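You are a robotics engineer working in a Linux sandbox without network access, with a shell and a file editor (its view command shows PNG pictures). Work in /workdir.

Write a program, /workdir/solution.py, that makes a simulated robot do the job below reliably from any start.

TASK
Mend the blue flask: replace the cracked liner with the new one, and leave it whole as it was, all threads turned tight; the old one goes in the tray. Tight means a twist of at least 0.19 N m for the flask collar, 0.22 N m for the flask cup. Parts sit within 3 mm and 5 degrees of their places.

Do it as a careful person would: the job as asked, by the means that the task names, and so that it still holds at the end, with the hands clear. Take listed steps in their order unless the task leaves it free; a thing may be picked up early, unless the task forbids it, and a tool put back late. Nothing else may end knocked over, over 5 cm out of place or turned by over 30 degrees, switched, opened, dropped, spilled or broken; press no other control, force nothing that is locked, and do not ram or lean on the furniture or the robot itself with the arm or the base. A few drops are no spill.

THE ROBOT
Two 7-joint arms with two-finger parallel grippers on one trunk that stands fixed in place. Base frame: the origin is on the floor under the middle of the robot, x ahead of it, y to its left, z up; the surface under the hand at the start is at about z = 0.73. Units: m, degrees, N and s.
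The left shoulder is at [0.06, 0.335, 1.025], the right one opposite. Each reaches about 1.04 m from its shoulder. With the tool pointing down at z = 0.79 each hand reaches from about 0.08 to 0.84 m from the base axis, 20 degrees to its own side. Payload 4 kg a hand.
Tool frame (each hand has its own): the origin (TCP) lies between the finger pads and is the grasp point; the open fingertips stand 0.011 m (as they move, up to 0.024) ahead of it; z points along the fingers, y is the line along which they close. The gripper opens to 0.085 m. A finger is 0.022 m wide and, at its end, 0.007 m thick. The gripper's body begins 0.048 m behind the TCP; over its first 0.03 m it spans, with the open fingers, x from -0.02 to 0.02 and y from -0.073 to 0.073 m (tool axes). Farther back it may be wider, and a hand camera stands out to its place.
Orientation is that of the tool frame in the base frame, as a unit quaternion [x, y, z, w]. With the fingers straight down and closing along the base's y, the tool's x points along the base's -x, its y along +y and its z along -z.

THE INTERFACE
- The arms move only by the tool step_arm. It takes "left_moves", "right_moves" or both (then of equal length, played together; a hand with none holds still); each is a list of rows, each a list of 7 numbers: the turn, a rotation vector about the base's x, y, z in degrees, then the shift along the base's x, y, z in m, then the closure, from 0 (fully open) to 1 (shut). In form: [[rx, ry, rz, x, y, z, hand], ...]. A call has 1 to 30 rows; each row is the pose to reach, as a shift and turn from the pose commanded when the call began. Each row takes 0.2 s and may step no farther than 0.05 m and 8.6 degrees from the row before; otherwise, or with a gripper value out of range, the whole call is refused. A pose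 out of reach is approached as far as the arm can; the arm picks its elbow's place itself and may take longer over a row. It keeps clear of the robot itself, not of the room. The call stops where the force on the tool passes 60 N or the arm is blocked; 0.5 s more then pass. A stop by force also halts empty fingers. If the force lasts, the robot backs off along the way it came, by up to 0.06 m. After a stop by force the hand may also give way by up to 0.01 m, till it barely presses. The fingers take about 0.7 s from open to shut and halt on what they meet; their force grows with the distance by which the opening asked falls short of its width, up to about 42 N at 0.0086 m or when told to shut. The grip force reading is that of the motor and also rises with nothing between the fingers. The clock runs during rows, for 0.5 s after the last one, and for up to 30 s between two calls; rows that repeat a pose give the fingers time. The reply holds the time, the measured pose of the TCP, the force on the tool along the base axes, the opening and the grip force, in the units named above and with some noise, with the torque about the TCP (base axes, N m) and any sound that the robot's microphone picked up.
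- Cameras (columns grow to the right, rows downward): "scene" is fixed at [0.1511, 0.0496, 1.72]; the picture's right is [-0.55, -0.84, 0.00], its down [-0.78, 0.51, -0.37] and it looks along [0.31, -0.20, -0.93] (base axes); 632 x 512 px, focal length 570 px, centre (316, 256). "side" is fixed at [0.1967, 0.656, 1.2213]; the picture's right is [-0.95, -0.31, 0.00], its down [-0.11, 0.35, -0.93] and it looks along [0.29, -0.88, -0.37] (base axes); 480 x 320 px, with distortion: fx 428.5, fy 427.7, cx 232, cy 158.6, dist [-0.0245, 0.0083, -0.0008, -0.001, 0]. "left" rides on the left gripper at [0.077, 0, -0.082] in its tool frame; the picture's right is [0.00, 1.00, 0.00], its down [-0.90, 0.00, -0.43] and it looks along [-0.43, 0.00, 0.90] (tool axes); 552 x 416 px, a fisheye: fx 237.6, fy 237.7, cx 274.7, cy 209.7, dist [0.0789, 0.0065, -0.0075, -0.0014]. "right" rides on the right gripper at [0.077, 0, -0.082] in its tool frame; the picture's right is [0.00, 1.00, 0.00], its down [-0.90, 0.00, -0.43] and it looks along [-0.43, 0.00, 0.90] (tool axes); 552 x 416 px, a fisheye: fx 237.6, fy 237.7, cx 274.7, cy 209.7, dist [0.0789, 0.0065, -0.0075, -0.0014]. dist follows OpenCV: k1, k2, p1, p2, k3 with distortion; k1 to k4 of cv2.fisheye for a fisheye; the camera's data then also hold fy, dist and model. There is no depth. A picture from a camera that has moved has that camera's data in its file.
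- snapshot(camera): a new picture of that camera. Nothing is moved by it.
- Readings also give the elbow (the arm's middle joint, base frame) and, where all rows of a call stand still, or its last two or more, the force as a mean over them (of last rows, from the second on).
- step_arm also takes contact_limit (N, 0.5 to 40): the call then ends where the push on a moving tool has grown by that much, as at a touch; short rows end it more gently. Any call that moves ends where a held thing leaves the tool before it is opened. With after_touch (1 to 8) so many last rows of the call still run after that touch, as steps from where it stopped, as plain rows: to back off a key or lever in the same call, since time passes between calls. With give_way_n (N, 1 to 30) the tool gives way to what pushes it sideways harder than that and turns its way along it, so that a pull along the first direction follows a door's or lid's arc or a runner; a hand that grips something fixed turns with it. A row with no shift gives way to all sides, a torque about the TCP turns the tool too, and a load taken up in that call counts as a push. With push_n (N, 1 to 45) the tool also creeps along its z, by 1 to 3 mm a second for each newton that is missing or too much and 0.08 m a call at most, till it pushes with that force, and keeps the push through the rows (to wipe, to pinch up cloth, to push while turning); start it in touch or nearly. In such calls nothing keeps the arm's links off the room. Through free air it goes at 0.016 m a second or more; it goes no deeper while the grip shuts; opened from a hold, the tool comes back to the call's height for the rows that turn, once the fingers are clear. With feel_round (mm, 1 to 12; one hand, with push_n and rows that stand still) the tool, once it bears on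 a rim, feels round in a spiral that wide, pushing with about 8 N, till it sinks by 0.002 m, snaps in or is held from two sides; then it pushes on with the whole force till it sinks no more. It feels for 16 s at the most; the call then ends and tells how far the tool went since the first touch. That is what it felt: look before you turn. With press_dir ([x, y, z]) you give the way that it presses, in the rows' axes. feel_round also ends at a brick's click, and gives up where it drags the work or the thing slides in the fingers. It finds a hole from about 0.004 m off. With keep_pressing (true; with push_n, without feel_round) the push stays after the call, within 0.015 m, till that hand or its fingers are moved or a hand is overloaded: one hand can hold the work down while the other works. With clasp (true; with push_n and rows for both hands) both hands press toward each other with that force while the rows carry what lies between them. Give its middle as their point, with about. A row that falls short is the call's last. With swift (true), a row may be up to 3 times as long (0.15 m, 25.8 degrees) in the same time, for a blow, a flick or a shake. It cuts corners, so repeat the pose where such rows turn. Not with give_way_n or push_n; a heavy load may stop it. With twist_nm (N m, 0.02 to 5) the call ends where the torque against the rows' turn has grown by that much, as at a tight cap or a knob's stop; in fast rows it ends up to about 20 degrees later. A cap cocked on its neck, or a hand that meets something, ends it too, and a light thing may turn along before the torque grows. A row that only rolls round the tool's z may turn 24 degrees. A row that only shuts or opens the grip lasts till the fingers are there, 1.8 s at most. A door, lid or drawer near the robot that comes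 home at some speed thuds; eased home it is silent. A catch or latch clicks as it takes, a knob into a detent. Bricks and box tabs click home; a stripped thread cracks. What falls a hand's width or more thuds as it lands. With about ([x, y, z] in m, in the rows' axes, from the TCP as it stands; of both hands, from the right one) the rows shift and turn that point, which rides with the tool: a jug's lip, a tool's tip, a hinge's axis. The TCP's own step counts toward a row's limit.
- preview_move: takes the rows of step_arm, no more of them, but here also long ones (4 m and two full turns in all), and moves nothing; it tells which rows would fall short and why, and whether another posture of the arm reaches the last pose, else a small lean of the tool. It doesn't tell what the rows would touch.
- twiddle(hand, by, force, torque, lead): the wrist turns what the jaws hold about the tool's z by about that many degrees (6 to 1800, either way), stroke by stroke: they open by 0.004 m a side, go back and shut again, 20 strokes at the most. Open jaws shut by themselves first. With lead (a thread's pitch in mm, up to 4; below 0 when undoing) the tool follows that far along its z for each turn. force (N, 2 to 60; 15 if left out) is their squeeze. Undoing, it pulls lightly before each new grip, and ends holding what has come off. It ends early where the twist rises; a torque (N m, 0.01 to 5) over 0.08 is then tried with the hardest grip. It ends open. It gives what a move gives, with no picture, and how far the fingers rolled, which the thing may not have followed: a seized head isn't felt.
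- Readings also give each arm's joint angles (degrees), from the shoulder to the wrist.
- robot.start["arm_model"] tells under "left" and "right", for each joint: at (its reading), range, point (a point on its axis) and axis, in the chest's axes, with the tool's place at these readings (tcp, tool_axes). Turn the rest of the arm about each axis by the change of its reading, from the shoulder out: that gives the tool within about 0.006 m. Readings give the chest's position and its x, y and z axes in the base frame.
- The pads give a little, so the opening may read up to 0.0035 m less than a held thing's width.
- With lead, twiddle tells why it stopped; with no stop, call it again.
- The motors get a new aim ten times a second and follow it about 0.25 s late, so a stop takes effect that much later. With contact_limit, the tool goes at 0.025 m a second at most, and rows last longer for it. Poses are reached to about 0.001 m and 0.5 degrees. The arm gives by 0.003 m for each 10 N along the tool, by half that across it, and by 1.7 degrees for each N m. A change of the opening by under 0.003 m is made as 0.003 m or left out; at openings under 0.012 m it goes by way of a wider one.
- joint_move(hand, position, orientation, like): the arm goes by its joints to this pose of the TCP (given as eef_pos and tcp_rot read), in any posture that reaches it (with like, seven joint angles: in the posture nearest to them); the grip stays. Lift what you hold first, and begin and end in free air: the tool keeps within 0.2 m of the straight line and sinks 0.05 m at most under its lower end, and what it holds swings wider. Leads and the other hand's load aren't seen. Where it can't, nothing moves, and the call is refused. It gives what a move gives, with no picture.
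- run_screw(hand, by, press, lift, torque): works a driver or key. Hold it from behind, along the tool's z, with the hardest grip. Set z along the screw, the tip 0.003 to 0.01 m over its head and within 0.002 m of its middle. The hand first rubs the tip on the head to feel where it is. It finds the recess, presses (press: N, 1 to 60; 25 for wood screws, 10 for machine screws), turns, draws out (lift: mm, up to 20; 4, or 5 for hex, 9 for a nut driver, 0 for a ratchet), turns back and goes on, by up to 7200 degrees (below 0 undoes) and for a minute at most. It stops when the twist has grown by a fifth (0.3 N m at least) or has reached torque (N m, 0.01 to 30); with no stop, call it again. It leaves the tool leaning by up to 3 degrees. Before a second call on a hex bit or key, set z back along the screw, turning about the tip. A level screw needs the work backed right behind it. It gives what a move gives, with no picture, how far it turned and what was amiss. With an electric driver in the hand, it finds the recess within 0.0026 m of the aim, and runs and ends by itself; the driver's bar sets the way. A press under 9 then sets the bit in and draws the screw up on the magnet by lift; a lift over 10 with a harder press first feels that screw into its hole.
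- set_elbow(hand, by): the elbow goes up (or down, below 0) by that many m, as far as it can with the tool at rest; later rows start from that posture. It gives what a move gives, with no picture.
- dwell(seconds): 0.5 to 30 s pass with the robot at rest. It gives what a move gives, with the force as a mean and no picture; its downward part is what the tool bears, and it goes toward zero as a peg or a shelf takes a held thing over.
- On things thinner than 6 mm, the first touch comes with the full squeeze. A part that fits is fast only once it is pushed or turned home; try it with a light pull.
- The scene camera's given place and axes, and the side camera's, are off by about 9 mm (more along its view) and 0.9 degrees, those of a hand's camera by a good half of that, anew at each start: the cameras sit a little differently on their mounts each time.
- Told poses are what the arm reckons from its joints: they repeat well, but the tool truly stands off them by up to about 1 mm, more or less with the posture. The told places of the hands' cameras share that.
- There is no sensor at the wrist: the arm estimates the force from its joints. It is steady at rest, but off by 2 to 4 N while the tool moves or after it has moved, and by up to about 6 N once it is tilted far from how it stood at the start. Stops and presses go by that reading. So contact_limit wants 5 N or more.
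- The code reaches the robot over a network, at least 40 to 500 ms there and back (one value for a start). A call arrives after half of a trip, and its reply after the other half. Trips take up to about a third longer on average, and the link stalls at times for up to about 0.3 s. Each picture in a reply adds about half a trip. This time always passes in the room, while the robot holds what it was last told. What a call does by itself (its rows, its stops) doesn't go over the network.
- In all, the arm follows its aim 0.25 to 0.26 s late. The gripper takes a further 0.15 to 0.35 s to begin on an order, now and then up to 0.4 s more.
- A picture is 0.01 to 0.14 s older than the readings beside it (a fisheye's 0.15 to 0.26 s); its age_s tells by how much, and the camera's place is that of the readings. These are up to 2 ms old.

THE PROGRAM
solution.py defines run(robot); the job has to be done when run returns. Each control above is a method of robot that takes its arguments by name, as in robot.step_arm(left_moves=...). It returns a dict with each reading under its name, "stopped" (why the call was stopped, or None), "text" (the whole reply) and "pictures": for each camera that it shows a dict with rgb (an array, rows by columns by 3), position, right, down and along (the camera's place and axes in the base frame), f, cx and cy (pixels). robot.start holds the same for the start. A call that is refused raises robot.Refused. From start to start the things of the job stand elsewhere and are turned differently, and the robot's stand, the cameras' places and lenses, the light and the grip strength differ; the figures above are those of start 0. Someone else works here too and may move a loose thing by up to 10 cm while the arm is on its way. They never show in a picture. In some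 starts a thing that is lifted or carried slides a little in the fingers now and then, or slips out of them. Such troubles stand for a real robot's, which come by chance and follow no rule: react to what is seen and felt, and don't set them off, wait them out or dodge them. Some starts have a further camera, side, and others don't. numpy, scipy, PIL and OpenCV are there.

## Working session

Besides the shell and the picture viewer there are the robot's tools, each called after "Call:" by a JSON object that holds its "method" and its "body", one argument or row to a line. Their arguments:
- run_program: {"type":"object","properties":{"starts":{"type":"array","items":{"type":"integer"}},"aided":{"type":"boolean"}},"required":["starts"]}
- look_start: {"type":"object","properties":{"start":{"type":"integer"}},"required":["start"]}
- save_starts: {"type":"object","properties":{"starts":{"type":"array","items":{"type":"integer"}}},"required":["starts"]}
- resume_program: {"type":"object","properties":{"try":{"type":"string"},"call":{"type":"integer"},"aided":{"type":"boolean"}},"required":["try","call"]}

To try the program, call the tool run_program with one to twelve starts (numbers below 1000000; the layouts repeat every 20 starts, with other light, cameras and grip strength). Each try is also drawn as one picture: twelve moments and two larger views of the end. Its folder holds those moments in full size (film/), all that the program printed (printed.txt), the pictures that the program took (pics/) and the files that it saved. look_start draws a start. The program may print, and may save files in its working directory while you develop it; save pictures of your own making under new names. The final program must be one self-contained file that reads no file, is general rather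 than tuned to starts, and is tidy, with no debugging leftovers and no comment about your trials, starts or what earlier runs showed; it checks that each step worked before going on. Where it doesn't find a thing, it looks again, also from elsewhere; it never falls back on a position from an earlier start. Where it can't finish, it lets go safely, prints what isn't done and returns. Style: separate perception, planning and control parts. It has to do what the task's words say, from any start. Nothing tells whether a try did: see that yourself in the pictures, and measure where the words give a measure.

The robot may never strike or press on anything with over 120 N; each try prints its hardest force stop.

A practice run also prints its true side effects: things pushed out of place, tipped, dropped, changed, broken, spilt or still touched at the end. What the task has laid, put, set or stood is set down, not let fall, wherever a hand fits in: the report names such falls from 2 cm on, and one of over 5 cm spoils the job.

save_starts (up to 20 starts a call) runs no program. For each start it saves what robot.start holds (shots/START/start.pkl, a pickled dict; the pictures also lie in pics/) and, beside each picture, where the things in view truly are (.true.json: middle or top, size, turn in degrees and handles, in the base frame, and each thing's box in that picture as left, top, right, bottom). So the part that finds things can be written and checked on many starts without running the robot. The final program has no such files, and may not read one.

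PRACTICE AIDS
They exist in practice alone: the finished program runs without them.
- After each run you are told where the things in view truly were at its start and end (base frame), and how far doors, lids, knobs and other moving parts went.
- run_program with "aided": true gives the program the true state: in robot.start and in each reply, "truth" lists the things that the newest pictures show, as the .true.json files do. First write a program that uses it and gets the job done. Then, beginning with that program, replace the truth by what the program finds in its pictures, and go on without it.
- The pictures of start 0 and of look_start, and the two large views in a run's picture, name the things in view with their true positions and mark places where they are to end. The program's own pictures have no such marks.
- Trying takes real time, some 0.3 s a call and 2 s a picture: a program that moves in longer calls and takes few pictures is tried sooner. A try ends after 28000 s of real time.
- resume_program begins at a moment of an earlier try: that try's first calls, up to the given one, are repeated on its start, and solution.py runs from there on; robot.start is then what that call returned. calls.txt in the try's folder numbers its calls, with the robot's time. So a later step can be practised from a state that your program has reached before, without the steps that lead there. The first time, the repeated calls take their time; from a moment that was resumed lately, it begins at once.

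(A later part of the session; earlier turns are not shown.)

Call:
{"method": "run_program", "body": {
  "starts": [236,232,249,245,247,242],
  "aided": true
}}

```text
start 236: the program ran to its end; ended at 879 s after 448 calls; force stops 0; side effects: none; picture: runs/028_start236/film.png
truly, at the start (base frame, m): flask casing middle [0.351, -0.032, 0.805], turned -20.0 degrees; new liner middle [0.466, 0.006, 0.817], turned -112.0 degrees; flask cup middle [0.351, -0.032, 0.896], turned -20.0 degrees; tray top [0.415, -0.24, 0.734], turned -90.0 degrees; tray middle [0.415, -0.24, 0.745], turned -90.0 degrees
truly, at the end (base frame, m): flask casing middle [0.349, -0.032, 0.805], turned -27.0 degrees; new liner middle [0.349, -0.032, 0.825], turned 126.0 degrees; flask cup middle [0.349, -0.032, 0.896], turned 171.0 degrees; cracked liner middle [0.415, -0.245, 0.821], turned 35.0 degrees; tray middle [0.415, -0.24, 0.745], turned -90.0 degrees; leaflet middle [0.711, 0.015, 0.863], turned -107.0 degrees; lemon box middle [0.465, 0.355, 0.739], turned -4.0 degrees; lime box middle [0.485, 0.435, 0.739], turned 3.0 degrees
truly, parts that move: teal mailer right inner wall turns from 90 (shut) to 0 (open) degrees: -0 at the start, -0 to -0 on the way, -0 at the end; teal mailer right lid wing turns from 90 (shut) to 0 (open) degrees: 0 at the start, 0 to 0 on the way, 0 at the end; teal mailer right back ear turns from 90 (shut) to 0 (open) degrees: 0 at the start, 0 to 0 on the way, 0 at the end; teal mailer right wall top turns from 90 (shut) to 0 (open) degrees: -0 at the start, -0 to -0 on the way, -0 at the end; teal mailer right outer wall turns from 90 (shut) to 0 (open) degrees: -0 at the start, -0 to -0 on the way, -0 at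 the end; teal mailer right front ear turns from 90 (shut) to 0 (open) degrees: -0 at the start, -0 to -0 on the way, -0 at the end
Trouble: the right hand fell short of a pose.
Trouble: the right hand fell short of a pose.
Done: the flask is mended and the cracked liner is in the tray.

start 232: the program ran to its end; ended at 814 s after 419 calls; force stops 0; side effects: none; picture: runs/028_start232/film.png
truly, at the start (base frame, m): flask casing middle [0.381, 0.167, 0.805], turned -21.0 degrees; new liner middle [0.357, -0.024, 0.817], turned -121.0 degrees; flask cup middle [0.381, 0.167, 0.896], turned -21.0 degrees; tray top [0.415, -0.19, 0.734], turned -90.0 degrees; lemon box middle [0.465, 0.405, 0.739], turned -4.0 degrees; lime box middle [0.485, 0.485, 0.739], turned 3.0 degrees; teal mailer right inner wall middle [0.345, 0.508, 0.731], turned to -0.0 degrees (shut 90.0, open 0.0); teal mailer right back ear middle [0.417, 0.569, 0.731], turned to 0.0 degrees (shut 90.0, open 0.0); teal mailer right lid wing middle [0.493, 0.577, 0.731], turned to 0.0 degrees (shut 90.0, open 0.0); teal mailer right wall top middle [0.345, 0.535, 0.731], turned to -0.0 degrees (shut 90.0, open 0.0); teal mailer right outer wall middle [0.345, 0.562, 0.731], turned to -0.0 degrees (shut 90.0, open 0.0); teal mailer right front ear middle [0.272, 0.569, 0.731], turned to -0.0 degrees (shut 90.0, open 0.0); teal mailer lid middle [0.492, 0.67, 0.731], turned to -0.0 degrees (shut 90.0, open 0.0); teal mailer back wall middle [0.419, 0.67, 0.731], turned to -0.0 degrees (shut 90.0, open 0.0); teal mailer tuck flap middle [0.561, 0.67, 0.731], turned to -0.0 degrees (shut 90.0, open 0.0)
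truly, at the end (base frame, m): flask casing middle [0.38, 0.167, 0.805], turned -21.0 degrees; new liner middle [0.38, 0.167, 0.825], turned 141.0 degrees; flask cup middle [0.38, 0.167, 0.896], turned 76.0 degrees; cracked liner middle [0.414, -0.192, 0.821], turned 37.0 degrees; lemon box middle [0.465, 0.405, 0.739], turned -4.0 degrees; teal mailer right inner wall middle [0.345, 0.508, 0.731], turned to -0.0 degrees (shut 90.0, open 0.0); lime box middle [0.485, 0.485, 0.739], turned 3.0 degrees; teal mailer right wall top middle [0.345, 0.535, 0.731], turned to -0.0 degrees (shut 90.0, open 0.0); tray middle [0.415, -0.19, 0.745], turned -90.0 degrees; teal mailer right outer wall middle [0.345, 0.562, 0.731], turned to -0.0 degrees (shut 90.0, open 0.0); teal mailer right front ear middle [0.272, 0.569, 0.731], turned to -0.0 degrees (shut 90.0, open 0.0); teal mailer right lid wing middle [0.493, 0.577, 0.731], turned to 0.0 degrees (shut 90.0, open 0.0)
truly, parts that move: teal mailer right inner wall turns from 90 (shut) to 0 (open) degrees: -0 at the start, -0 to -0 on the way, -0 at the end; teal mailer right back ear turns from 90 (shut) to 0 (open) degrees: 0 at the start, 0 to 0 on the way, 0 at the end; teal mailer right lid wing turns from 90 (shut) to 0 (open) degrees: 0 at the start, 0 to 0 on the way, 0 at the end; teal mailer right wall top turns from 90 (shut) to 0 (open) degrees: -0 at the start, -0 to -0 on the way, -0 at the end; teal mailer right outer wall turns from 90 (shut) to 0 (open) degrees: -0 at the start, -0 to -0 on the way, -0 at the end; teal mailer right front ear turns from 90 (shut) to 0 (open) degrees: -0 at the start, -0 to -0 on the way, -0 at the end; teal mailer lid turns from 90 (shut) to 0 (open) degrees: -0 at the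 start, -0 to -0 on the way, -0 at the end; teal mailer back wall turns from 90 (shut) to 0 (open) degrees: -0 at the start, -0 to -0 on the way, -0 at the end
Done: the flask is mended and the cracked liner is in the tray.

start 249: the program ran to its end; ended at 792 s after 417 calls; force stops 0; side effects: none; picture: runs/028_start249/film.png
truly, at the start (base frame, m): flask casing middle [0.416, 0.104, 0.805], turned -72.0 degrees; new liner middle [0.551, 0.118, 0.817], turned -117.0 degrees; flask cup middle [0.416, 0.104, 0.896], turned -72.0 degrees; tray top [0.515, -0.19, 0.734], turned -90.0 degrees; tray middle [0.515, -0.19, 0.745], turned -90.0 degrees; lemon box middle [0.565, 0.405, 0.739], turned -4.0 degrees
truly, at the end (base frame, m): flask casing middle [0.414, 0.105, 0.805], turned -74.0 degrees; new liner middle [0.414, 0.104, 0.825], turned -155.0 degrees; flask cup middle [0.414, 0.105, 0.896], turned 15.0 degrees; cracked liner middle [0.518, -0.191, 0.821], turned -11.0 degrees; tray top [0.515, -0.19, 0.734], turned -90.0 degrees; lemon box middle [0.565, 0.405, 0.739], turned -4.0 degrees; tray middle [0.515, -0.19, 0.745], turned -90.0 degrees; teal mailer right inner wall middle [0.445, 0.508, 0.731], turned to -0.0 degrees (shut 90.0, open 0.0)
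truly, parts that move: teal mailer right inner wall turns from 90 (shut) to 0 (open) degrees: -0 at the start, -0 to -0 on the way, -0 at the end; teal mailer right wall top turns from 90 (shut) to 0 (open) degrees: -0 at the start, -0 to -0 on the way, -0 at the end; teal mailer right outer wall turns from 90 (shut) to 0 (open) degrees: -0 at the start, -0 to -0 on the way, -0 at the end; teal mailer right front ear turns from 90 (shut) to 0 (open) degrees: -0 at the start, -0 to -0 on the way, -0 at the end
Done: the flask is mended and the cracked liner is in the tray.

start 245: the program ran to its end; ended at 808 s after 434 calls; force stops 0; side effects: none; picture: runs/028_start245/film.png
truly, at the start (base frame, m): flask casing middle [0.453, 0.132, 0.805], turned -162.0 degrees; new liner middle [0.33, 0.096, 0.817], turned -113.0 degrees; flask cup middle [0.453, 0.132, 0.896], turned -162.0 degrees; tray top [0.415, -0.19, 0.734], turned -90.0 degrees; lemon box middle [0.465, 0.405, 0.739], turned -4.0 degrees; lime box middle [0.485, 0.485, 0.739], turned 3.0 degrees; leaflet middle [0.672, 0.069, 0.863], turned -96.0 degrees; teal mailer right inner wall middle [0.345, 0.508, 0.731], turned to -0.0 degrees (shut 90.0, open 0.0); tray middle [0.415, -0.19, 0.745], turned -90.0 degrees
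truly, at the end (base frame, m): flask casing middle [0.454, 0.132, 0.805], turned -165.0 degrees; new liner middle [0.454, 0.132, 0.825], turned 97.0 degrees; flask cup middle [0.454, 0.132, 0.896], turned -76.0 degrees; cracked liner middle [0.416, -0.191, 0.821], turned -100.0 degrees; lemon box middle [0.465, 0.405, 0.739], turned -4.0 degrees; leaflet middle [0.672, 0.069, 0.863], turned -96.0 degrees; lime box middle [0.485, 0.485, 0.739], turned 3.0 degrees; tray middle [0.415, -0.19, 0.745], turned -90.0 degrees; teal mailer right inner wall middle [0.345, 0.508, 0.731], turned to -0.0 degrees (shut 90.0, open 0.0); teal mailer right wall top middle [0.345, 0.535, 0.731], turned to -0.0 degrees (shut 90.0, open 0.0); teal mailer right back ear middle [0.417, 0.569, 0.731], turned to 0.0 degrees (shut 90.0, open 0.0); teal mailer right outer wall middle [0.345, 0.562, 0.731], turned to -0.0 degrees (shut 90.0, open 0.0); teal mailer right lid wing middle [0.493, 0.577, 0.731], turned to 0.0 degrees (shut 90.0, open 0.0); teal mailer right front ear middle [0.272, 0.569, 0.731], turned to -0.0 degrees (shut 90.0, open 0.0)
truly, parts that move: teal mailer right inner wall turns from 90 (shut) to 0 (open) degrees: -0 at the start, -0 to -0 on the way, -0 at the end; teal mailer right wall top turns from 90 (shut) to 0 (open) degrees: -0 at the start, -0 to -0 on the way, -0 at the end; teal mailer right back ear turns from 90 (shut) to 0 (open) degrees: 0 at the start, 0 to 0 on the way, 0 at the end; teal mailer right outer wall turns from 90 (shut) to 0 (open) degrees: -0 at the start, -0 to -0 on the way, -0 at the end; teal mailer right lid wing turns from 90 (shut) to 0 (open) degrees: 0 at the start, 0 to 0 on the way, 0 at the end; teal mailer right front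 ear turns from 90 (shut) to 0 (open) degrees: -0 at the start, -0 to -0 on the way, -0 at the end; teal mailer lid turns from 90 (shut) to 0 (open) degrees: -0 at the start, -0 to -0 on the way, -0 at the end; teal mailer tuck flap turns from 90 (shut) to 0 (open) degrees: -0 at the start, -0 to -0 on the way, -0 at the end
Done: the flask is mended and the cracked liner is in the tray.

start 247: the program ran to its end; ended at 775 s after 414 calls; force stops 0; side effects: none; picture: runs/028_start247/film.png
truly, at the start (base frame, m): flask casing middle [0.494, 0.02, 0.805], turned -12.0 degrees; new liner middle [0.4, 0.175, 0.817], turned -158.0 degrees; flask cup middle [0.494, 0.02, 0.896], turned -12.0 degrees; tray top [0.415, -0.19, 0.734], turned -90.0 degrees; tray middle [0.415, -0.19, 0.745], turned -90.0 degrees; lemon box middle [0.465, 0.405, 0.739], turned -4.0 degrees
truly, at the end (base frame, m): flask casing middle [0.493, 0.021, 0.805], turned -21.0 degrees; new liner middle [0.493, 0.021, 0.825], turned 68.0 degrees; flask cup middle [0.493, 0.021, 0.896], turned 107.0 degrees; cracked liner middle [0.416, -0.193, 0.821], turned 66.0 degrees; leaflet middle [0.716, 0.073, 0.863], turned -91.0 degrees; tray middle [0.415, -0.19, 0.745], turned -90.0 degrees; lemon box middle [0.465, 0.405, 0.739], turned -4.0 degrees; lime box middle [0.485, 0.485, 0.739], turned 3.0 degrees
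truly, parts that move: teal mailer right inner wall turns from 90 (shut) to 0 (open) degrees: -0 at the start, -0 to -0 on the way, -0 at the end; teal mailer right wall top turns from 90 (shut) to 0 (open) degrees: -0 at the start, -0 to -0 on the way, -0 at the end; teal mailer right outer wall turns from 90 (shut) to 0 (open) degrees: -0 at the start, -0 to -0 on the way, -0 at the end; teal mailer right back ear turns from 90 (shut) to 0 (open) degrees: 0 at the start, 0 to 0 on the way, 0 at the end; teal mailer right front ear turns from 90 (shut) to 0 (open) degrees: -0 at the start, -0 to -0 on the way, -0 at the end; teal mailer right lid wing turns from 90 (shut) to 0 (open) degrees: 0 at the start, 0 to 0 on the way, 0 at the end
Done: the flask is mended and the cracked liner is in the tray.

start 242: the program ran to its end; ended at 902 s after 507 calls; force stops 0; side effects: none; picture: runs/028_start242/film.png
truly, at the start (base frame, m): flask casing middle [0.514, 0.096, 0.805], turned -117.0 degrees; new liner middle [0.464, 0.196, 0.817], turned -163.0 degrees; flask cup middle [0.514, 0.096, 0.896], turned -117.0 degrees; tray top [0.415, -0.19, 0.734], turned -90.0 degrees; tray middle [0.415, -0.19, 0.745], turned -90.0 degrees; lemon box middle [0.465, 0.405, 0.739], turned -4.0 degrees; leaflet middle [0.75, 0.125, 0.863], turned -96.0 degrees; lime box middle [0.485, 0.485, 0.739], turned 3.0 degrees
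truly, at the end (base frame, m): flask casing middle [0.514, 0.095, 0.805], turned -112.0 degrees; new liner middle [0.514, 0.095, 0.825], turned 56.0 degrees; flask cup middle [0.514, 0.095, 0.896], turned 171.0 degrees; cracked liner middle [0.417, -0.192, 0.821], turned 65.0 degrees; tray top [0.415, -0.19, 0.734], turned -90.0 degrees; lemon box middle [0.465, 0.405, 0.739], turned -4.0 degrees; leaflet middle [0.75, 0.125, 0.863], turned -96.0 degrees; tray middle [0.415, -0.19, 0.745], turned -90.0 degrees; lime box middle [0.485, 0.485, 0.739], turned 3.0 degrees; teal mailer right inner wall middle [0.345, 0.508, 0.731], turned to -0.0 degrees (shut 90.0, open 0.0); teal mailer right wall top middle [0.345, 0.535, 0.731], turned to -0.0 degrees (shut 90.0, open 0.0)
truly, parts that move: teal mailer right inner wall turns from 90 (shut) to 0 (open) degrees: -0 at the start, -0 to -0 on the way, -0 at the end; teal mailer right wall top turns from 90 (shut) to 0 (open) degrees: -0 at the start, -0 to -0 on the way, -0 at the end; teal mailer right back ear turns from 90 (shut) to 0 (open) degrees: 0 at the start, 0 to 0 on the way, 0 at the end; teal mailer right outer wall turns from 90 (shut) to 0 (open) degrees: -0 at the start, -0 to -0 on the way, -0 at the end; teal mailer right lid wing turns from 90 (shut) to 0 (open) degrees: 0 at the start, 0 to 0 on the way, 0 at the end; teal mailer right front ear turns from 90 (shut) to 0 (open) degrees: -0 at the start, -0 to -0 on the way, -0 at the end
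Trouble: the right hand fell short of a pose.
Trouble: something is in the way of the cup.
Trouble: something is in the way of the cup.
Trouble: something is in the way of the cup.
Trouble: something is in the way of the cup.
Trouble: something is in the way of the cup.
Done: the flask is mended and the cracked liner is in the tray.
```

```bash
cd /workdir; python dev/jumps.py 028 | grep -v elbow | cut -c1-150 | head -30; for s in 236 232 249 245 247 242; do python dev/show.py 028_start$s | grep -E "LEAN|TROUBLE" | cut -d' ' -f1,3- | cut -c1-40 | uniq -f1 | tr '\n' ';'; echo; done; n=$(python dev/show.py 028_start242 | grep -m1 "fell short" | cut -d' ' -f1); python dev/show.py 028_start242 $((n-6)) $((n+34)) tc | cut -c1-190
```

```text
  136 take_off/set_down/carry SLIDE cracked liner [ 0.    -0.001  0.004]
  317 put_on/_pick/pick_up JUMP flask stopper [0.32  0.041 0.745] -> [0.276 0.131 0.745] tilt 0
  254 put_on/_pick/pick_up JUMP flask collar [ 0.6   -0.26   0.748] -> [ 0.591 -0.331  0.748] tilt 0
  80 TILT flask cup 10
  81 TILT flask cup 9
  82 TILT flask cup 9
  83 TILT flask cup 9
  84 TILT flask cup 9
  85 TILT flask cup 9
  86 TILT flask cup 9
  87 TILT flask cup 9
  88 TILT flask cup 13
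  89 TILT flask cup 13
  90 TILT flask cup 14
  91 TILT flask cup 12
  230 TILT flask collar 4
  365 put_on/carry/bring SLIDE flask cup [ 0.    -0.     0.005]
19 LEAN new liner -12;134 TROUBLE the right hand fell short of;170 LEAN cup 24;249 LEAN collar 36;337 LEAN stopper -24;
149 LEAN new liner -24;198 LEAN collar 24;289 LEAN stopper -12;343 LEAN cup 36;
150 LEAN new liner 36;199 LEAN collar -12;283 LEAN stopper 24;330 LEAN cup -12;
158 LEAN new liner -24;207 LEAN collar 24;295 LEAN stopper -12;341 LEAN cup 36;
19 LEAN new liner 24;191 LEAN collar -12;281 LEAN stopper 36;330 LEAN cup -24;
19 LEAN new liner 24;81 TROUBLE the right hand fell short of ;92 TROUBLE something is in the way of th;105 TROUBLE something is in the way of t;283 LEAN collar -12;367 LEAN stopper 36;415 LEAN cup -24;
75 131s regrip/go/move r [0.4799, 0.0578, 0.9073] F [1.8, 0.6, -0.7] gap 0.0851  
76 133s grip/set_gap/rows r [0.4797, 0.0577, 0.9079] F [-0.2, 0.2, 3.5] gap 0.0653  
77 139s unscrew/turn/rows r [0.4795, 0.058, 0.9092] F [1.6, 1.0, 0.6] gap 0.0653  
78 139s note cup 0
79 |    T | casing (0.479, 0.058, 0.807) t0 y-117 | cup (0.481, 0.058, 0.911) t0 y153
79 141s pull_free/feel/move r [0.48, 0.0574, 0.9183] F [2.7, 0.7, -8.4] gap 0.0653  
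79 141s pull cup 0.0071 [ 2.7  0.7 -8.4]
80 |    T | casing (0.481, 0.057, 0.81) t1 y-117 | cup (0.477, 0.059, 0.92) t10 y153
80 142s pull_free/feel/move r [0.4771, 0.0586, 0.927] F [-2.0, 2.0, -14.3] gap 0.0653  
80 142s pull cup 0.0126 [ -2.    2.  -14.3]
81 |    T | casing (0.479, 0.058, 0.811) t2 y-113 | cup (0.478, 0.06, 0.985) t9 y157
81 144s bring/go/move r [0.4799, 0.0578, 1.0068] F [1.9, -0.3, -0.6] gap 0.0634  
81 144s TROUBLE the right hand fell short of a pose
82 |    T | cup (0.478, 0.06, 0.978) t9 y157
82 145s bring/go/move r [0.4801, 0.0577, 1.0002] F [2.0, -1.3, -0.5] gap 0.0634  
83 146s set_down/carry/raise_elbow r [0.4799, 0.058, 1.0] F [0.4, 0.4, -0.8] gap 0.0634  
84 |    T | cup (0.383, -0.039, 0.978) t9 y22
84 151s bring/go/move r [0.3801, -0.0402, 1.0002] F [2.2, 1.2, 0.6] gap 0.0634  
85 |    T | stopper (0.481, 0.054, 0.919) t2 y-109 | collar (0.48, 0.056, 0.893) t2 y-113
85 151s tray 0.91 1.13 Tray(xy=array([ 0.418, -0.192]), yaw=np.int64(0))
85 151s slide cup -1.0 4.5 -0.24
86 152s bring/go/move r [0.3805, -0.04, 0.9988] F [3.0, 0.3, 0.6] gap 0.0634  
87 154s set_down/carry/raise_elbow r [0.3807, -0.04, 0.999] F [1.1, 1.4, -0.9] gap 0.0634  
88 |    T | cup (0.38, -0.04, 0.977) t13 y7
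88 155s bring/go/move r [0.3795, -0.0403, 0.9992] F [0.5, -0.1, -1.1] gap 0.0634  
89 |    T | cracked liner (0.48, 0.057, 0.831) t2 y-112
89 155s tray 1.0 1.25 Tray(xy=array([ 0.418, -0.192]), yaw=np.int64(0))
89 155s slide cup 0.5 -0.5 1.0
90 |    T | cup (0.381, -0.04, 0.794) t14 y7
90 159s bring/go/move r [0.3808, -0.0399, 0.816] F [1.1, -0.2, -0.1] gap 0.0634  
91 |    T | cup (0.382, -0.04, 0.776) t12 y7
91 161s lower/feel/move r [0.3811, -0.0402, 0.7983] F [1.4, -0.8, -0.7] gap 0.0634 stopped in row 6 (right hand): the force on the tool changed by as muc 
92 162s lower/feel/move r [0.3811, -0.0401, 0.7982] F [0.8, -1.3, -0.1] gap 0.0634 stopped in row 2 (right hand): the force on the tool changed by as muc 
92 162s down cup [ 0.0007 -0.0003  0.022 ]
92 162s TROUBLE something is in the way of the cup
93 |    T | cup (0.381, -0.04, 0.977) t12 y7
93 165s bring/go/move r [0.3803, -0.0397, 0.9994] F [1.1, -1.1, -1.7] gap 0.0634  
94 166s set_down/carry/raise_elbow r [0.3807, -0.0398, 0.9993] F [1.9, -0.7, -1.2] gap 0.0634  
95 167s bring/go/move r [0.3805, -0.0399, 0.9993] F [1.9, -0.7, -1.2] gap 0.0634  
96 167s tray 1.0 1.25 Tray(xy=array([ 0.418, -0.192]), yaw=np.int64(0))
96 167s slide cup 2.5 0.0 0.75
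97 |    T | cup (0.381, -0.04, 0.794) t12 y7
97 170s bring/go/move r [0.38, -0.0402, 0.8156] F [2.4, -0.7, 1.2] gap 0.0634  
98 |    T | cup (0.38, -0.04, 0.776) t11 y7
98 172s lower/feel/move r [0.3792, -0.0406, 0.7976] F [1.4, 0.3, 0.3] gap 0.0634 stopped in row 7 (right hand): the force on the tool changed by as muc 
99 |    T | stopper (0.481, 0.054, 0.917) t2 y-109 | collar (0.479, 0.056, 0.891) t2 y-113
99 173s lower/feel/move r [0.38, -0.0401, 0.7975] F [1.7, -1.0, -0.1] gap 0.0634 stopped in row 2 (right hand): the force on the tool changed by as muc 
99 173s down cup [-0.0001  0.      0.0213]
99 173s TROUBLE something is in the way of the cup
100 |    T | cup (0.381, -0.04, 0.977) t11 y7
100 176s bring/go/move r [0.38, -0.0403, 0.9995] F [0.4, -1.5, -0.8] gap 0.0634  
101 177s bring/go/move r [0.3801, -0.0404, 0.9993] F [0.4, -1.6, -0.8] gap 0.0634  
102 177s tray 1.0 1.25 Tray(xy=array([ 0.418, -0.192]), yaw=np.int64(0))
102 177s slide cup 3.5 0.5 0.49
103 |    T | cup (0.381, -0.039, 0.798) t11 y7
103 180s bring/go/move r [0.3804, -0.0399, 0.8196] F [1.7, -1.7, 0.6] gap 0.0634  
104 |    T | casing (0.479, 0.058, 0.809) t2 y-113 | cup (0.38, -0.04, 0.775) t10 y7 | cracked liner (0.48, 0.057, 0.829) t2 y-111
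104 182s lower/feel/move r [0.3795, -0.0401, 0.7972] F [0.7, -1.5, 0.4] gap 0.0634 stopped in row 7 (right hand): the force on the tool changed by as muc 
105 |    T | cup (0.382, -0.039, 0.775) t10 y7
105 183s lower/feel/move r [0.3807, -0.0397, 0.7968] F [0.7, -0.2, -0.3] gap 0.0634 stopped in row 2 (right hand): the force on the tool changed by as muc 
105 183s down cup [0.0005 0.0004 0.0171]
105 183s TROUBLE something is in the way of the cup
106 |    T | cup (0.381, -0.039, 0.982) t10 y7
106 186s bring/go/move r [0.3799, -0.0395, 1.0038] F [2.2, 0.1, -0.9] gap 0.0634  
107 |    T | cup (0.381, -0.04, 0.98) t10 y7
107 187s bring/go/move r [0.3799, -0.0404, 1.0023] F [2.1, 1.4, 0.1] gap 0.0634  
108 187s tray 1.0 1.25 Tray(xy=array([ 0.418, -0.192]), yaw=np.int64(0))
108 187s slide cup 0.5 0.5 0.82
109 |    T | cup (0.382, -0.04, 0.798) t10 y7
109 191s bring/go/move r [0.3805, -0.0398, 0.8196] F [2.2, 0.6, 1.0] gap 0.0634  
110 |    T | cup (0.382, -0.04, 0.775) t9 y7
110 193s lower/feel/move r [0.3806, -0.0398, 0.7967] F [0.8, -1.0, 2.1] gap 0.0634 stopped in row 8 (right hand): the force on the tool changed by as muc 
111 |    T | stopper (0.48, 0.054, 0.915) t2 y-109 | collar (0.479, 0.056, 0.889) t2 y-113
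111 194s lower/feel/move r [0.3806, -0.0397, 0.7966] F [-0.1, -0.3, 1.8] gap 0.0634 stopped in row 2 (right hand): the force on the tool changed by as muc 
111 194s down cup [0.0001 0.0001 0.0169]
111 194s TROUBLE something is in the way of the cup
112 |    T | cup (0.382, -0.04, 0.981) t9 y7
112 197s bring/go/move r [0.3811, -0.0398, 1.0031] F [1.3, 0.5, -1.2] gap 0.0634  
113 198s bring/go/move r [0.3801, -0.0396, 1.003] F [0.2, 0.8, -2.6] gap 0.0634  
114 198s tray 1.0 1.25 Tray(xy=array([ 0.418, -0.192]), yaw=np.int64(0))
114 198s slide cup 0.5 1.0 0.7
115 |    T | cup (0.381, -0.041, 0.797) t9 y7
115 201s bring/go/move r [0.3804, -0.0409, 0.8193] F [1.5, 0.3, 0.3] gap 0.0634  Exception ignored on flushing sys.stdout:
BrokenPipeError: [Errno 32] Broken pipe
```

```bash
cd /workdir; ls; wc -l src/*.py; cat dev/mk.sh
```

```text
dev
pics
runs
shots
solution.py
src
start0
tmp
  137 src/a_head.py
  224 src/b_view.py
  259 src/c_find.py
  436 src/d_plan.py
  208 src/e_control.py
  498 src/f_job.py
 1762 total
#!/bin/bash
# mk.sh [experiment]: development build with the logging hook
cd /workdir; cat src/*.py "$@" dev/hook.py > solution.py; python -c "import solution"
```

```bash
cd /workdir; cat src/f_job.py
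```

```text
# ======================================================================================
# The job
# ======================================================================================

ATTEMPTS = 12
STROKE = 210.0              # of the wrist when it turns a thread
TIGHT, FIRM = 0.45, 0.75    # N m, with a wide margin over what either thread needs


class Job:
    """Works step by step from what is known of the scene; after a trouble it clears its hands and looks anew."""

    def __init__(self, robot):
        self.rig = Rig(robot)
        self.left, self.right = self.rig.left, self.rig.right
        self.scene = None
        self.home = None            # where the flask belongs
        self.secured = 0            # how many parts of the assembly are checked to be in place
        self.stowed = False         # whether the old liner is checked to be in the tray

    # ---- looking

    def tour(self, attempt):
        """Pictures of the table from many sides, taken with both hands."""
        hands, views = (self.left, self.right), []
        for hand in hands:
            position, roll = hand.position + 0.02 * UP, -100 * hand.arm.side
            hand.change_posture(position, hand.arm.down(position, roll), hand.arm.upright_joints(position, roll))
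        for poses in zip(*(hand.arm.survey_poses(attempt) for hand in hands)):
            self.rig.move(dict(zip(hands, poses)), settle=True)
            views += [hand.look() for hand in hands]
        self.rig.move({hand: hand.arm.rest_pose() for hand in hands})
        return views

    def survey(self, attempt):
        views = self.tour(attempt)
        if self.scene is None:
            for hand in (self.left, self.right):
                hand.camera.wood = learn_wood([view for view in views if view.camera is hand.camera])
            table, patches = calibrate(views)
            say('cal', table, self.left.camera.mount, self.left.camera.wood, self.right.camera.mount, self.right.camera.wood)
            if patches < 200:
                raise Trouble("the table top is not seen well enough")
            scene = read_scene(views, table, [OLD_LINER, COLLAR, STOPPER, CUP], {})
        else:
            scene = read_scene(views, self.scene.table, self.scene.fitted, self.scene.loose)
        if scene is None:
            raise Trouble("the flask or the tray is not found")
        scene.barred = self.scene.barred if self.scene else ()
        self.scene, self.stowed = scene, False
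        say('scene', [p.name for p in scene.fitted], scene.flask.xy, {p.name: q.xy for p, q in scene.loose.items()})

    def watch(self, views):
        """Follows the things that have been moved, as far as the views show them; tells whether any was."""
        scene = self.scene
        tray = find_tray(views, scene.table, scene.tray)
        moved, scene.tray = tray is not scene.tray, tray
        for part, known in list(scene.loose.items()):
            pose = track(part, views, known, partial(scene.vacant, part))
            if pose and np.linalg.norm(pose.xy - known.xy) > 0.01:
                scene.loose[part], moved = pose, True
                say('MOVED', part.name, known.xy, pose.xy)
        if scene.hold is None:
            pose = track(flask_shape(scene.fitted), views, scene.flask, None)
            if pose and np.linalg.norm(pose.xy - scene.flask.xy) > 0.01:
                say('MOVED flask', scene.flask.xy, pose.xy)
                scene.flask, moved = pose, True
        return moved

    def fly(self, hand, position, orientation):
        """Takes an empty hand up, over to a place and down to it."""
        height = max(self.scene.table + TRAVEL_HEIGHT, position[2])
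        if np.linalg.norm(hand.position[:2] - position[:2]) > 0.015:
            if hand.position[2] < height - 0.01:
                hand.go(at(hand.position, height))
            hand.raise_elbow()
            hand.go(at(position, height), orientation)
        if np.linalg.norm(hand.position - position) > 0.003 or abs(hand.orientation - orientation).max() > 0.02:
            hand.go(position, orientation, 0.02)

    def check_hold(self):
        """Makes sure that the flask still stands upright in the left hand; gives that hand's view."""
        view = self.left.look()
        if self.left.follow_load(view)[1]:
            raise Trouble("the flask has moved in the left hand")
        return view

    def measure_flask(self):
        """Finds the held flask's axis from two opposite sides, which cancels and corrects the camera's error."""
        scene, hand, views = self.scene, self.right, []
        shape = flask_shape(scene.fitted)
        above = at(scene.flask.xy, scene.table + TRAVEL_HEIGHT - 0.01)
        for roll in (90, -90):
            self.fly(hand, above, RIGHT.down(above, roll))
            views.append(hand.look())
        side_view = self.check_hold()
        first, second = (fit(shape, [view], scene.flask, 0.006) for view in views)
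        say('flask', [p.name for p in scene.fitted], first.xy, second.xy, round(first.quality, 2), round(second.quality, 2))
        if min(first.quality, second.quality) < SEEN or np.linalg.norm(first.xy - second.xy) > 0.008:
            raise Trouble("the flask does not look as it should")
        scene.flask = Pose((first.foot + second.foot) / 2, UP)
        views[0].trim(scene.flask.foot - first.foot)
        views[1].place(hand.camera.mount)
        if not scene.fitted:
            side_view.trim(scene.flask.foot - fit(CASING, [side_view], scene.flask, 0.005, 0.004).foot)
        self.watch(views)

    def lift_of(self, part):
        """How far over its place the holding hand's camera shows a threaded part; endless if it does not show it."""
        view, seat = self.left.look(), self.scene.flask.foot + part.seat * UP
        poses = [fit(part, [view], Pose(seat + lift * UP, UP), 0.004, 0.003) for lift in np.arange(0, 0.017, 0.004)]
        pose = max(poses, key=lambda pose: pose.quality)
        say('height', part.name, pose.foot - seat, round(pose.quality, 2))
        return pose.foot[2] - seat[2] if pose.quality > 0.3 else np.inf

    def locate(self, hand, part):
        """Finds a loose part from high up and confirms it from just above; gives the orientation for the grip."""
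        scene = self.scene
        if part not in scene.loose:
            raise Trouble(f"the {part.name} is not found")
        hand.set_gap(open_gap(part))
        for close in (False, True) * 4:
            known = scene.loose[part]
            plan = plan_grip(scene, hand.arm, part, known.foot)
            if plan is None:
                raise Trouble(f"the {part.name} cannot be gripped where it stands")
            orientation = plan[1]
            hover = known.foot[2] + part.height + 0.03 if close else scene.table + TRAVEL_HEIGHT
            self.fly(hand, at(grip_position(part, known.foot, orientation), hover), orientation)
            pose = track(part, [hand.look()], known, partial(scene.vacant, part))
            say('locate', part.name, close, pose and (pose.xy - known.xy, round(pose.quality, 2)))
            if pose and (not close or np.linalg.norm(pose.xy - known.xy) < 0.006):
                scene.loose[part] = Pose(scene.ground(pose.xy), UP)
                if close:
                    return orientation
            elif not close:
                break
        raise Trouble(f"the {part.name} does not keep its place")

    # ---- moving parts

    def close_on(self, hand, part, foot, orientation):
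        """Comes down over a part with open fingers and grips it."""
        position = grip_position(part, foot, orientation)
        hand.set_gap(open_gap(part))
        hand.go(at(position, foot[2] + part.height + 0.03), orientation, 0.02)
        if hand.feel(position - hand.position, 9.0):
            raise Trouble(f"the fingers met something on the way to the {part.name}")
        hand.grip(part, foot)

    def pick_up(self, hand, part):
        orientation = self.locate(hand, part)
        self.close_on(hand, part, self.scene.loose[part].foot, orientation)
        del self.scene.loose[part]
        hand.note_load()

    def carry(self, hand, xy, orientation, height):
        """Lifts the held part till its foot is at least at a height, and takes it over a place."""
        start = hand.load_pose
        route = plan_route(self.scene, hand.arm, hand.load.part, start.xy, xy, height)
        if route is None:
            raise Trouble(f"there is no free way for the {hand.load.part.name}")
        waypoints, z = route
        step = 0.01 if z < self.scene.table + 0.05 else 0.025
        hand.bring(at(start.xy, z), hand.orientation, 0.02)
        hand.raise_elbow()
        for point in waypoints[:-1]:
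            hand.bring(at(point, z), hand.arm.down(point, hand.roll, hand.load.lean), step)
        hand.bring(at(xy, z), orientation, step)

    def let_go(self, hand):
        if hand.load:
            hand.set_gap(open_gap(hand.load.part))
        hand.go(at(hand.position, max(self.scene.table + TRAVEL_HEIGHT, hand.position[2] + 0.04)))

    def set_down(self, hand, wish=None):
        """Carries the held part to a place that is seen to be free, the wished one if it is, and stands it there."""
        scene, part = self.scene, hand.load.part
        height = scene.over_flask if wish is None else scene.clearing_height(part)
        for _ in range(5):
            plan = plan_set_down(scene, hand.arm, hand.load, wish)
            if plan is None:
                raise Trouble(f"there is no room to set the {part.name} down")
            foot, orientation = plan
            self.carry(hand, foot[:2], orientation, height)
            view = hand.look()
            if self.watch([view]):
                wish = None
            elif not hand.follow_load(view)[1]:
                break
        else:
            raise Trouble("things do not keep their places")
        if hand.load_pose.foot[2] > foot[2] + 0.05:
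            hand.bring(foot + 0.04 * UP, orientation, 0.02)
        above = hand.lower(foot[2])
        say('down', part.name, hand.load_pose.foot - foot)
        if abs(above) > 0.016:
            raise Trouble(f"something is in the way of the {part.name}")
        scene.loose[part] = Pose(at(hand.load_pose.xy, foot[2]), UP)
        self.let_go(hand)

    # ---- holding the flask

    def take_hold(self):
        scene, left = self.scene, self.left
        plan = plan_work(scene)
        if plan is None:
            raise Trouble("there is no room to hold the flask")
        hold, moves = plan
        say('hold', hold, [(part.name, arm.side, place) for part, arm, place in moves])
        for part, arm, place in moves:
            hand = left if arm is LEFT else self.right
            self.pick_up(hand, part)
            self.set_down(hand, place)
            hand.go(*arm.rest_pose())
            hand.set_gap(FULL_GAP)
        left.change_posture(*SIDEWAYS_REST, SIDEWAYS_JOINTS)
        position, orientation = scene.hold_pose(scene.flask.xy, hold.azimuth, STANDOFF)
        left.go(at(position, scene.table + TRAVEL_HEIGHT), orientation)
        start = scene.flask.xy
        if self.watch([self.right.look(), left.look()]) or not hold_fits(scene, hold, 0.0):
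            raise Trouble("something has been moved")
        scene.hold = hold
        self.grasp_flask((STANDOFF, STANDOFF / 2))
        if self.home is None:
            self.home = start
        if hold.lift:
            self.shift_flask(hold)

    def grasp_flask(self, stations):
        """Looks at the flask from stations on the way in, and closes the left hand round it."""
        scene, left, views = self.scene, self.left, []
        for back in stations:
            left.go(*scene.hold_pose(scene.flask.xy, scene.hold.azimuth, back), step=0.025)
            views.append(left.look())
            pose = fit(flask_shape(scene.fitted), views, scene.flask, 0.005 if back else 0.012)
            say('side', pose.foot - scene.flask.foot, round(pose.quality, 2))
            if pose.quality < SEEN:
                raise Trouble("the flask is not where it was")
            scene.flask = pose
        if left.feel(scene.hold_pose(scene.flask.xy, scene.hold.azimuth)[0] - left.position, 9.0):
            raise Trouble("the fingers met something on the way to the flask")
        left.grip(BARREL, scene.flask.foot)
        left.note_load()

    def shift_flask(self, way):
        """Carries the flask to a spot, lets it find its feet and grips it anew."""
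        scene, left = self.scene, self.left
        for xy in (scene.flask.xy, way.spot):
            left.bring(at(xy, scene.table + way.lift), left.orientation, 0.015)
        left.lower(scene.table)
        say('shift', left.load_pose.foot[2] - scene.table)
        scene.flask = Pose(at(left.load_pose.xy, scene.table), UP)
        left.set_gap(FULL_GAP)
        self.grasp_flask((0.0,))

    def release_flask(self):
        """Opens the left hand, draws it back from the flask and raises it."""
        scene, left = self.scene, self.left
        if left.load and left.load_pose.foot[2] > scene.table + 0.005:
            left.lower(scene.table)
            scene.flask = Pose(at(left.load_pose.xy, scene.table), UP)
        left.set_gap(FULL_GAP)
        ahead = at(heading(scene.hold.azimuth), 0.0)
        back = np.clip(STANDOFF - (scene.flask.foot - left.position) @ ahead, 0.0, STANDOFF)
        left.go(left.position - back * ahead, step=0.02)
        scene.hold = None
        left.go(at(left.position, scene.table + TRAVEL_HEIGHT))

    def put_flask_back(self):
        """Brings the flask back to its place, if it was shifted and the way is free, and lets go of it."""
        scene = self.scene
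        self.right.go(*RIGHT.rest_pose())
        if np.linalg.norm(scene.flask.xy - self.home) > 0.02:
            way = plan_return(scene, self.home)
            if way:
                self.shift_flask(way)
        self.release_flask()
        self.home = None

    # ---- threads

    def regrip(self, part, undone, roll):
        """Opens, rolls the wrist and takes a threaded part again; undone is how far it stands from tight."""
        hand = self.right
        foot = self.scene.flask.foot + (part.seat + np.clip(part.pitch * undone / 360, 0, part.thread)) * UP
        hand.set_gap(open_gap(part))
        if hand.orientation[2, 2] < -0.999 and abs(roll - hand.roll) > 30:
            hand.turn(roll - hand.roll, 18)
        hand.go(foot + part.grip_height * UP, RIGHT.down(foot, roll))
        hand.grip(part, foot)

    def unscrew(self, part, start):
        """Turns a part, which is undone by some angle at the start, stroke by stroke till a light pull frees it."""
        for undone in start + STROKE * np.arange(8):
            at_end = undone >= part.turns
            if at_end and self.pull_free():
                return
            if undone > start:
                self.regrip(part, undone, -STROKE / 2)
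            if at_end:      # one that only rests on its thread will not turn back before it has been turned on a little
                self.right.turn(-30, 7.2, push_n=5, twist_nm=0.32)
            if self.right.turn(STROKE, 7.5, part.pitch * STROKE / 360):
                raise Trouble(f"the {part.name} does not turn")
        raise Trouble(f"the {part.name} does not come off")

    def twist(self, samples):
        """The torque between the two hands about the vertical, as both feel it."""
        total = 0.0
        for sample in range(samples):
            if sample:
                self.rig.call("dwell", seconds=0.5)
            total += self.right.reading("ft_torque")[2] - self.left.reading("ft_torque")[2]
        return total / (2 * samples)

    def tighten(self, slack, undone):
        """Turns on in small steps; tells whether it is tight, which takes a firmer twist short of the thread's end."""
        start = self.right.roll
        for _ in range(14):
            self.right.turn(-1.5, 1.5)
            say('tight', round(self.right.roll, 1), round(self.twist(1) - slack, 2))
            needed = TIGHT if start - self.right.roll > undone + 5 else FIRM
            if self.twist(1) - slack > needed and self.twist(4) - slack > TIGHT:
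                return True
        return False

    def screw_on(self, part):
        hand, undone = self.right, part.turns
        self.regrip(part, undone, STROKE / 2)
        slack = self.twist(4)
        for _ in range(16):
            if hand.roll < 20 - STROKE / 2:
                self.regrip(part, undone, STROKE / 2)
            start, room = hand.roll, hand.roll + STROKE / 2
            angle, pace = (undone - 40, 7.2) if undone > 60 else (75, 2.5)
            stopped = hand.turn(-min(angle, room), pace, push_n=5, twist_nm=0.32)
            say('screw', part.name, stopped, round(undone - start + hand.roll), hand.position, round(slack, 2))
            if stopped and self.tighten(slack, undone - start + hand.roll):
                say('TIGHT at', round(undone - start + hand.roll))
                return
            undone -= start - hand.roll
        raise Trouble(f"the {part.name} does not get tight")

    # ---- taking apart and putting together

    def pull_free(self):
        """Tries the gripped part with two light pulls; tells whether it came off, and eases back if it did not."""
        left, right, part = self.left, self.right, self.right.load.part
        before = {hand: (hand.position, hand.orientation) for hand in (left, right)}
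        apart = right.position[2] - left.position[2]
        right.note_load()
        self.scene.fitted.remove(part)
        for _ in range(2):
            right.feel(0.012 * UP, 15.0)
            say('pull', part.name, round(right.position[2] - left.position[2] - apart, 4), right.reading('wrist_force'))
            if right.position[2] - left.position[2] > apart + 0.008:
                return True
        self.scene.fitted.append(part)
        self.rig.move(before, 0.004, settle=True)
        return False

    def take_off(self, part):
        scene, hand = self.scene, self.right
        self.measure_flask()
        loose = part.pitch > 0 and self.lift_of(part) > 0.0035
        foot = scene.flask.foot + (part.seat + loose * part.thread) * UP
        self.close_on(hand, part, foot, RIGHT.down(foot, -STROKE / 2 if part.pitch else -90))
        if part.pitch:
            self.unscrew(part, loose * part.turns)
        elif not self.pull_free():
            raise Trouble(f"the {part.name} is stuck")
        self.set_down(hand)

    def seat(self, part):
        """Lowers the held part into its place, feeling for the way in where it catches on a rim."""
        hand = self.right
        for attempt in range(3):
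            if attempt:
                hand.feel_round(0.002 + 0.002 * attempt)
            above = hand.lower(self.scene.table + part.seat + part.thread)
            say('seat', part.name, round(above, 4), hand.load_pose.xy - self.scene.flask.xy)
            if above < (0.003 if part.pitch else 0.011):
                return
            if part.pitch and above < 0.02 and self.lift_of(part) < part.thread + 0.0025:
                return
        raise Trouble(f"the {part.name} does not go into its place")

    def put_on(self, part):
        scene, hand = self.scene, self.right
        self.measure_flask()
        self.pick_up(hand, part)
        if not -2 < hand.load.lean < (26 if part is NEW_LINER else 2):
            self.set_down(hand)
            return
        orientation = RIGHT.down(scene.flask.xy, STROKE / 2 if part.pitch else 0, hand.load.lean)
        self.carry(hand, scene.flask.xy, orientation, scene.over_flask)
        sunk, turned = hand.follow_load(hand.look())
        if turned or sunk > 0.008:
            self.set_down(hand)
            return
        self.check_hold()
        self.seat(part)
        scene.fitted.append(part)
        if part.pitch:
            self.screw_on(part)
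        self.let_go(hand)
        if part.pitch and self.lift_of(part) > 0.0025:
            raise Trouble(f"the {part.name} has not gone all the way down")
        self.secured += 1

    def stow_old_liner(self):
        """Sees that the old liner stands in the tray, and takes it there if it does not."""
        scene, hand = self.scene, self.right
        self.locate(hand, OLD_LINER)
        self.watch([hand.look()])
        self.stowed = scene.tray.outside(scene.loose[OLD_LINER].xy) < -0.02
        if self.stowed:
            self.let_go(hand)
        else:
            self.pick_up(hand, OLD_LINER)
            self.set_down(hand)

    # ---- the whole

    def next_step(self):
        """What is to be done next; None once the job is done."""
        scene, whole = self.scene, self.secured == len(ASSEMBLY)
        if OLD_LINER in scene.loose and not scene.in_tray(scene.loose[OLD_LINER].xy):
            return self.stow_old_liner
        if whole and not self.stowed:
            return self.stow_old_liner
        if whole and self.home is None:
            return None
        if scene.hold is None:
            return self.take_hold
        if whole:
            return self.put_flask_back
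        if len(scene.fitted) > self.secured:
            return partial(self.take_off, scene.fitted[-1])
        return partial(self.put_on, ASSEMBLY[self.secured])

    def clear_hands(self):
        """Stands down what is carried, lets go of the flask and brings both hands up to rest."""
        scene = self.scene
        for hand in (self.right, self.left):
            if hand.points_down:
                if hand.load and hand.load.part not in scene.fitted:
                    self.set_down(hand)
                elif hand.closure == 1.0 and not hand.load:
                    hand.set_gap(min(hand.gap + 0.02, FULL_GAP))
                self.let_go(hand)
                hand.go(*hand.arm.rest_pose())
                hand.set_gap(FULL_GAP)
            else:
                if scene.hold:
                    self.release_flask()
                hand.go(*SIDEWAYS_REST)

    def give_up(self):
        """Lets go of everything as gently as it can, and tells what is not done."""
        scene = self.scene
        for hand in (self.right, self.left) if scene else ():
            with suppress(Trouble):
                if hand.points_down and hand.load and hand.load.part not in scene.fitted:
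                    hand.lower(scene.table)
                    self.let_go(hand)
        with suppress(Trouble):
            if scene:
                self.clear_hands()
        for part in ASSEMBLY[self.secured:]:
            print(f"Not done: the {part.name} is not known to be in place on the flask.")
        if not self.stowed:
            print("Not done: the cracked liner is not known to be in the tray.")

    def mend(self):
        for attempt in range(ATTEMPTS):
            try:
                if self.scene:
                    self.clear_hands()
                self.survey(attempt)
                for _ in range(30):
                    step = self.next_step()
                    if step is None:
                        print("Done: the flask is mended and the cracked liner is in the tray.")
                        return
                    step()
            except Trouble as trouble:
                print(f"Trouble: {trouble}.")
                if self.scene:
                    self.scene.barred += trouble.barred
                say('TROUBLE', trouble)
        self.give_up()


def run(robot):
    Job(robot).mend()
```

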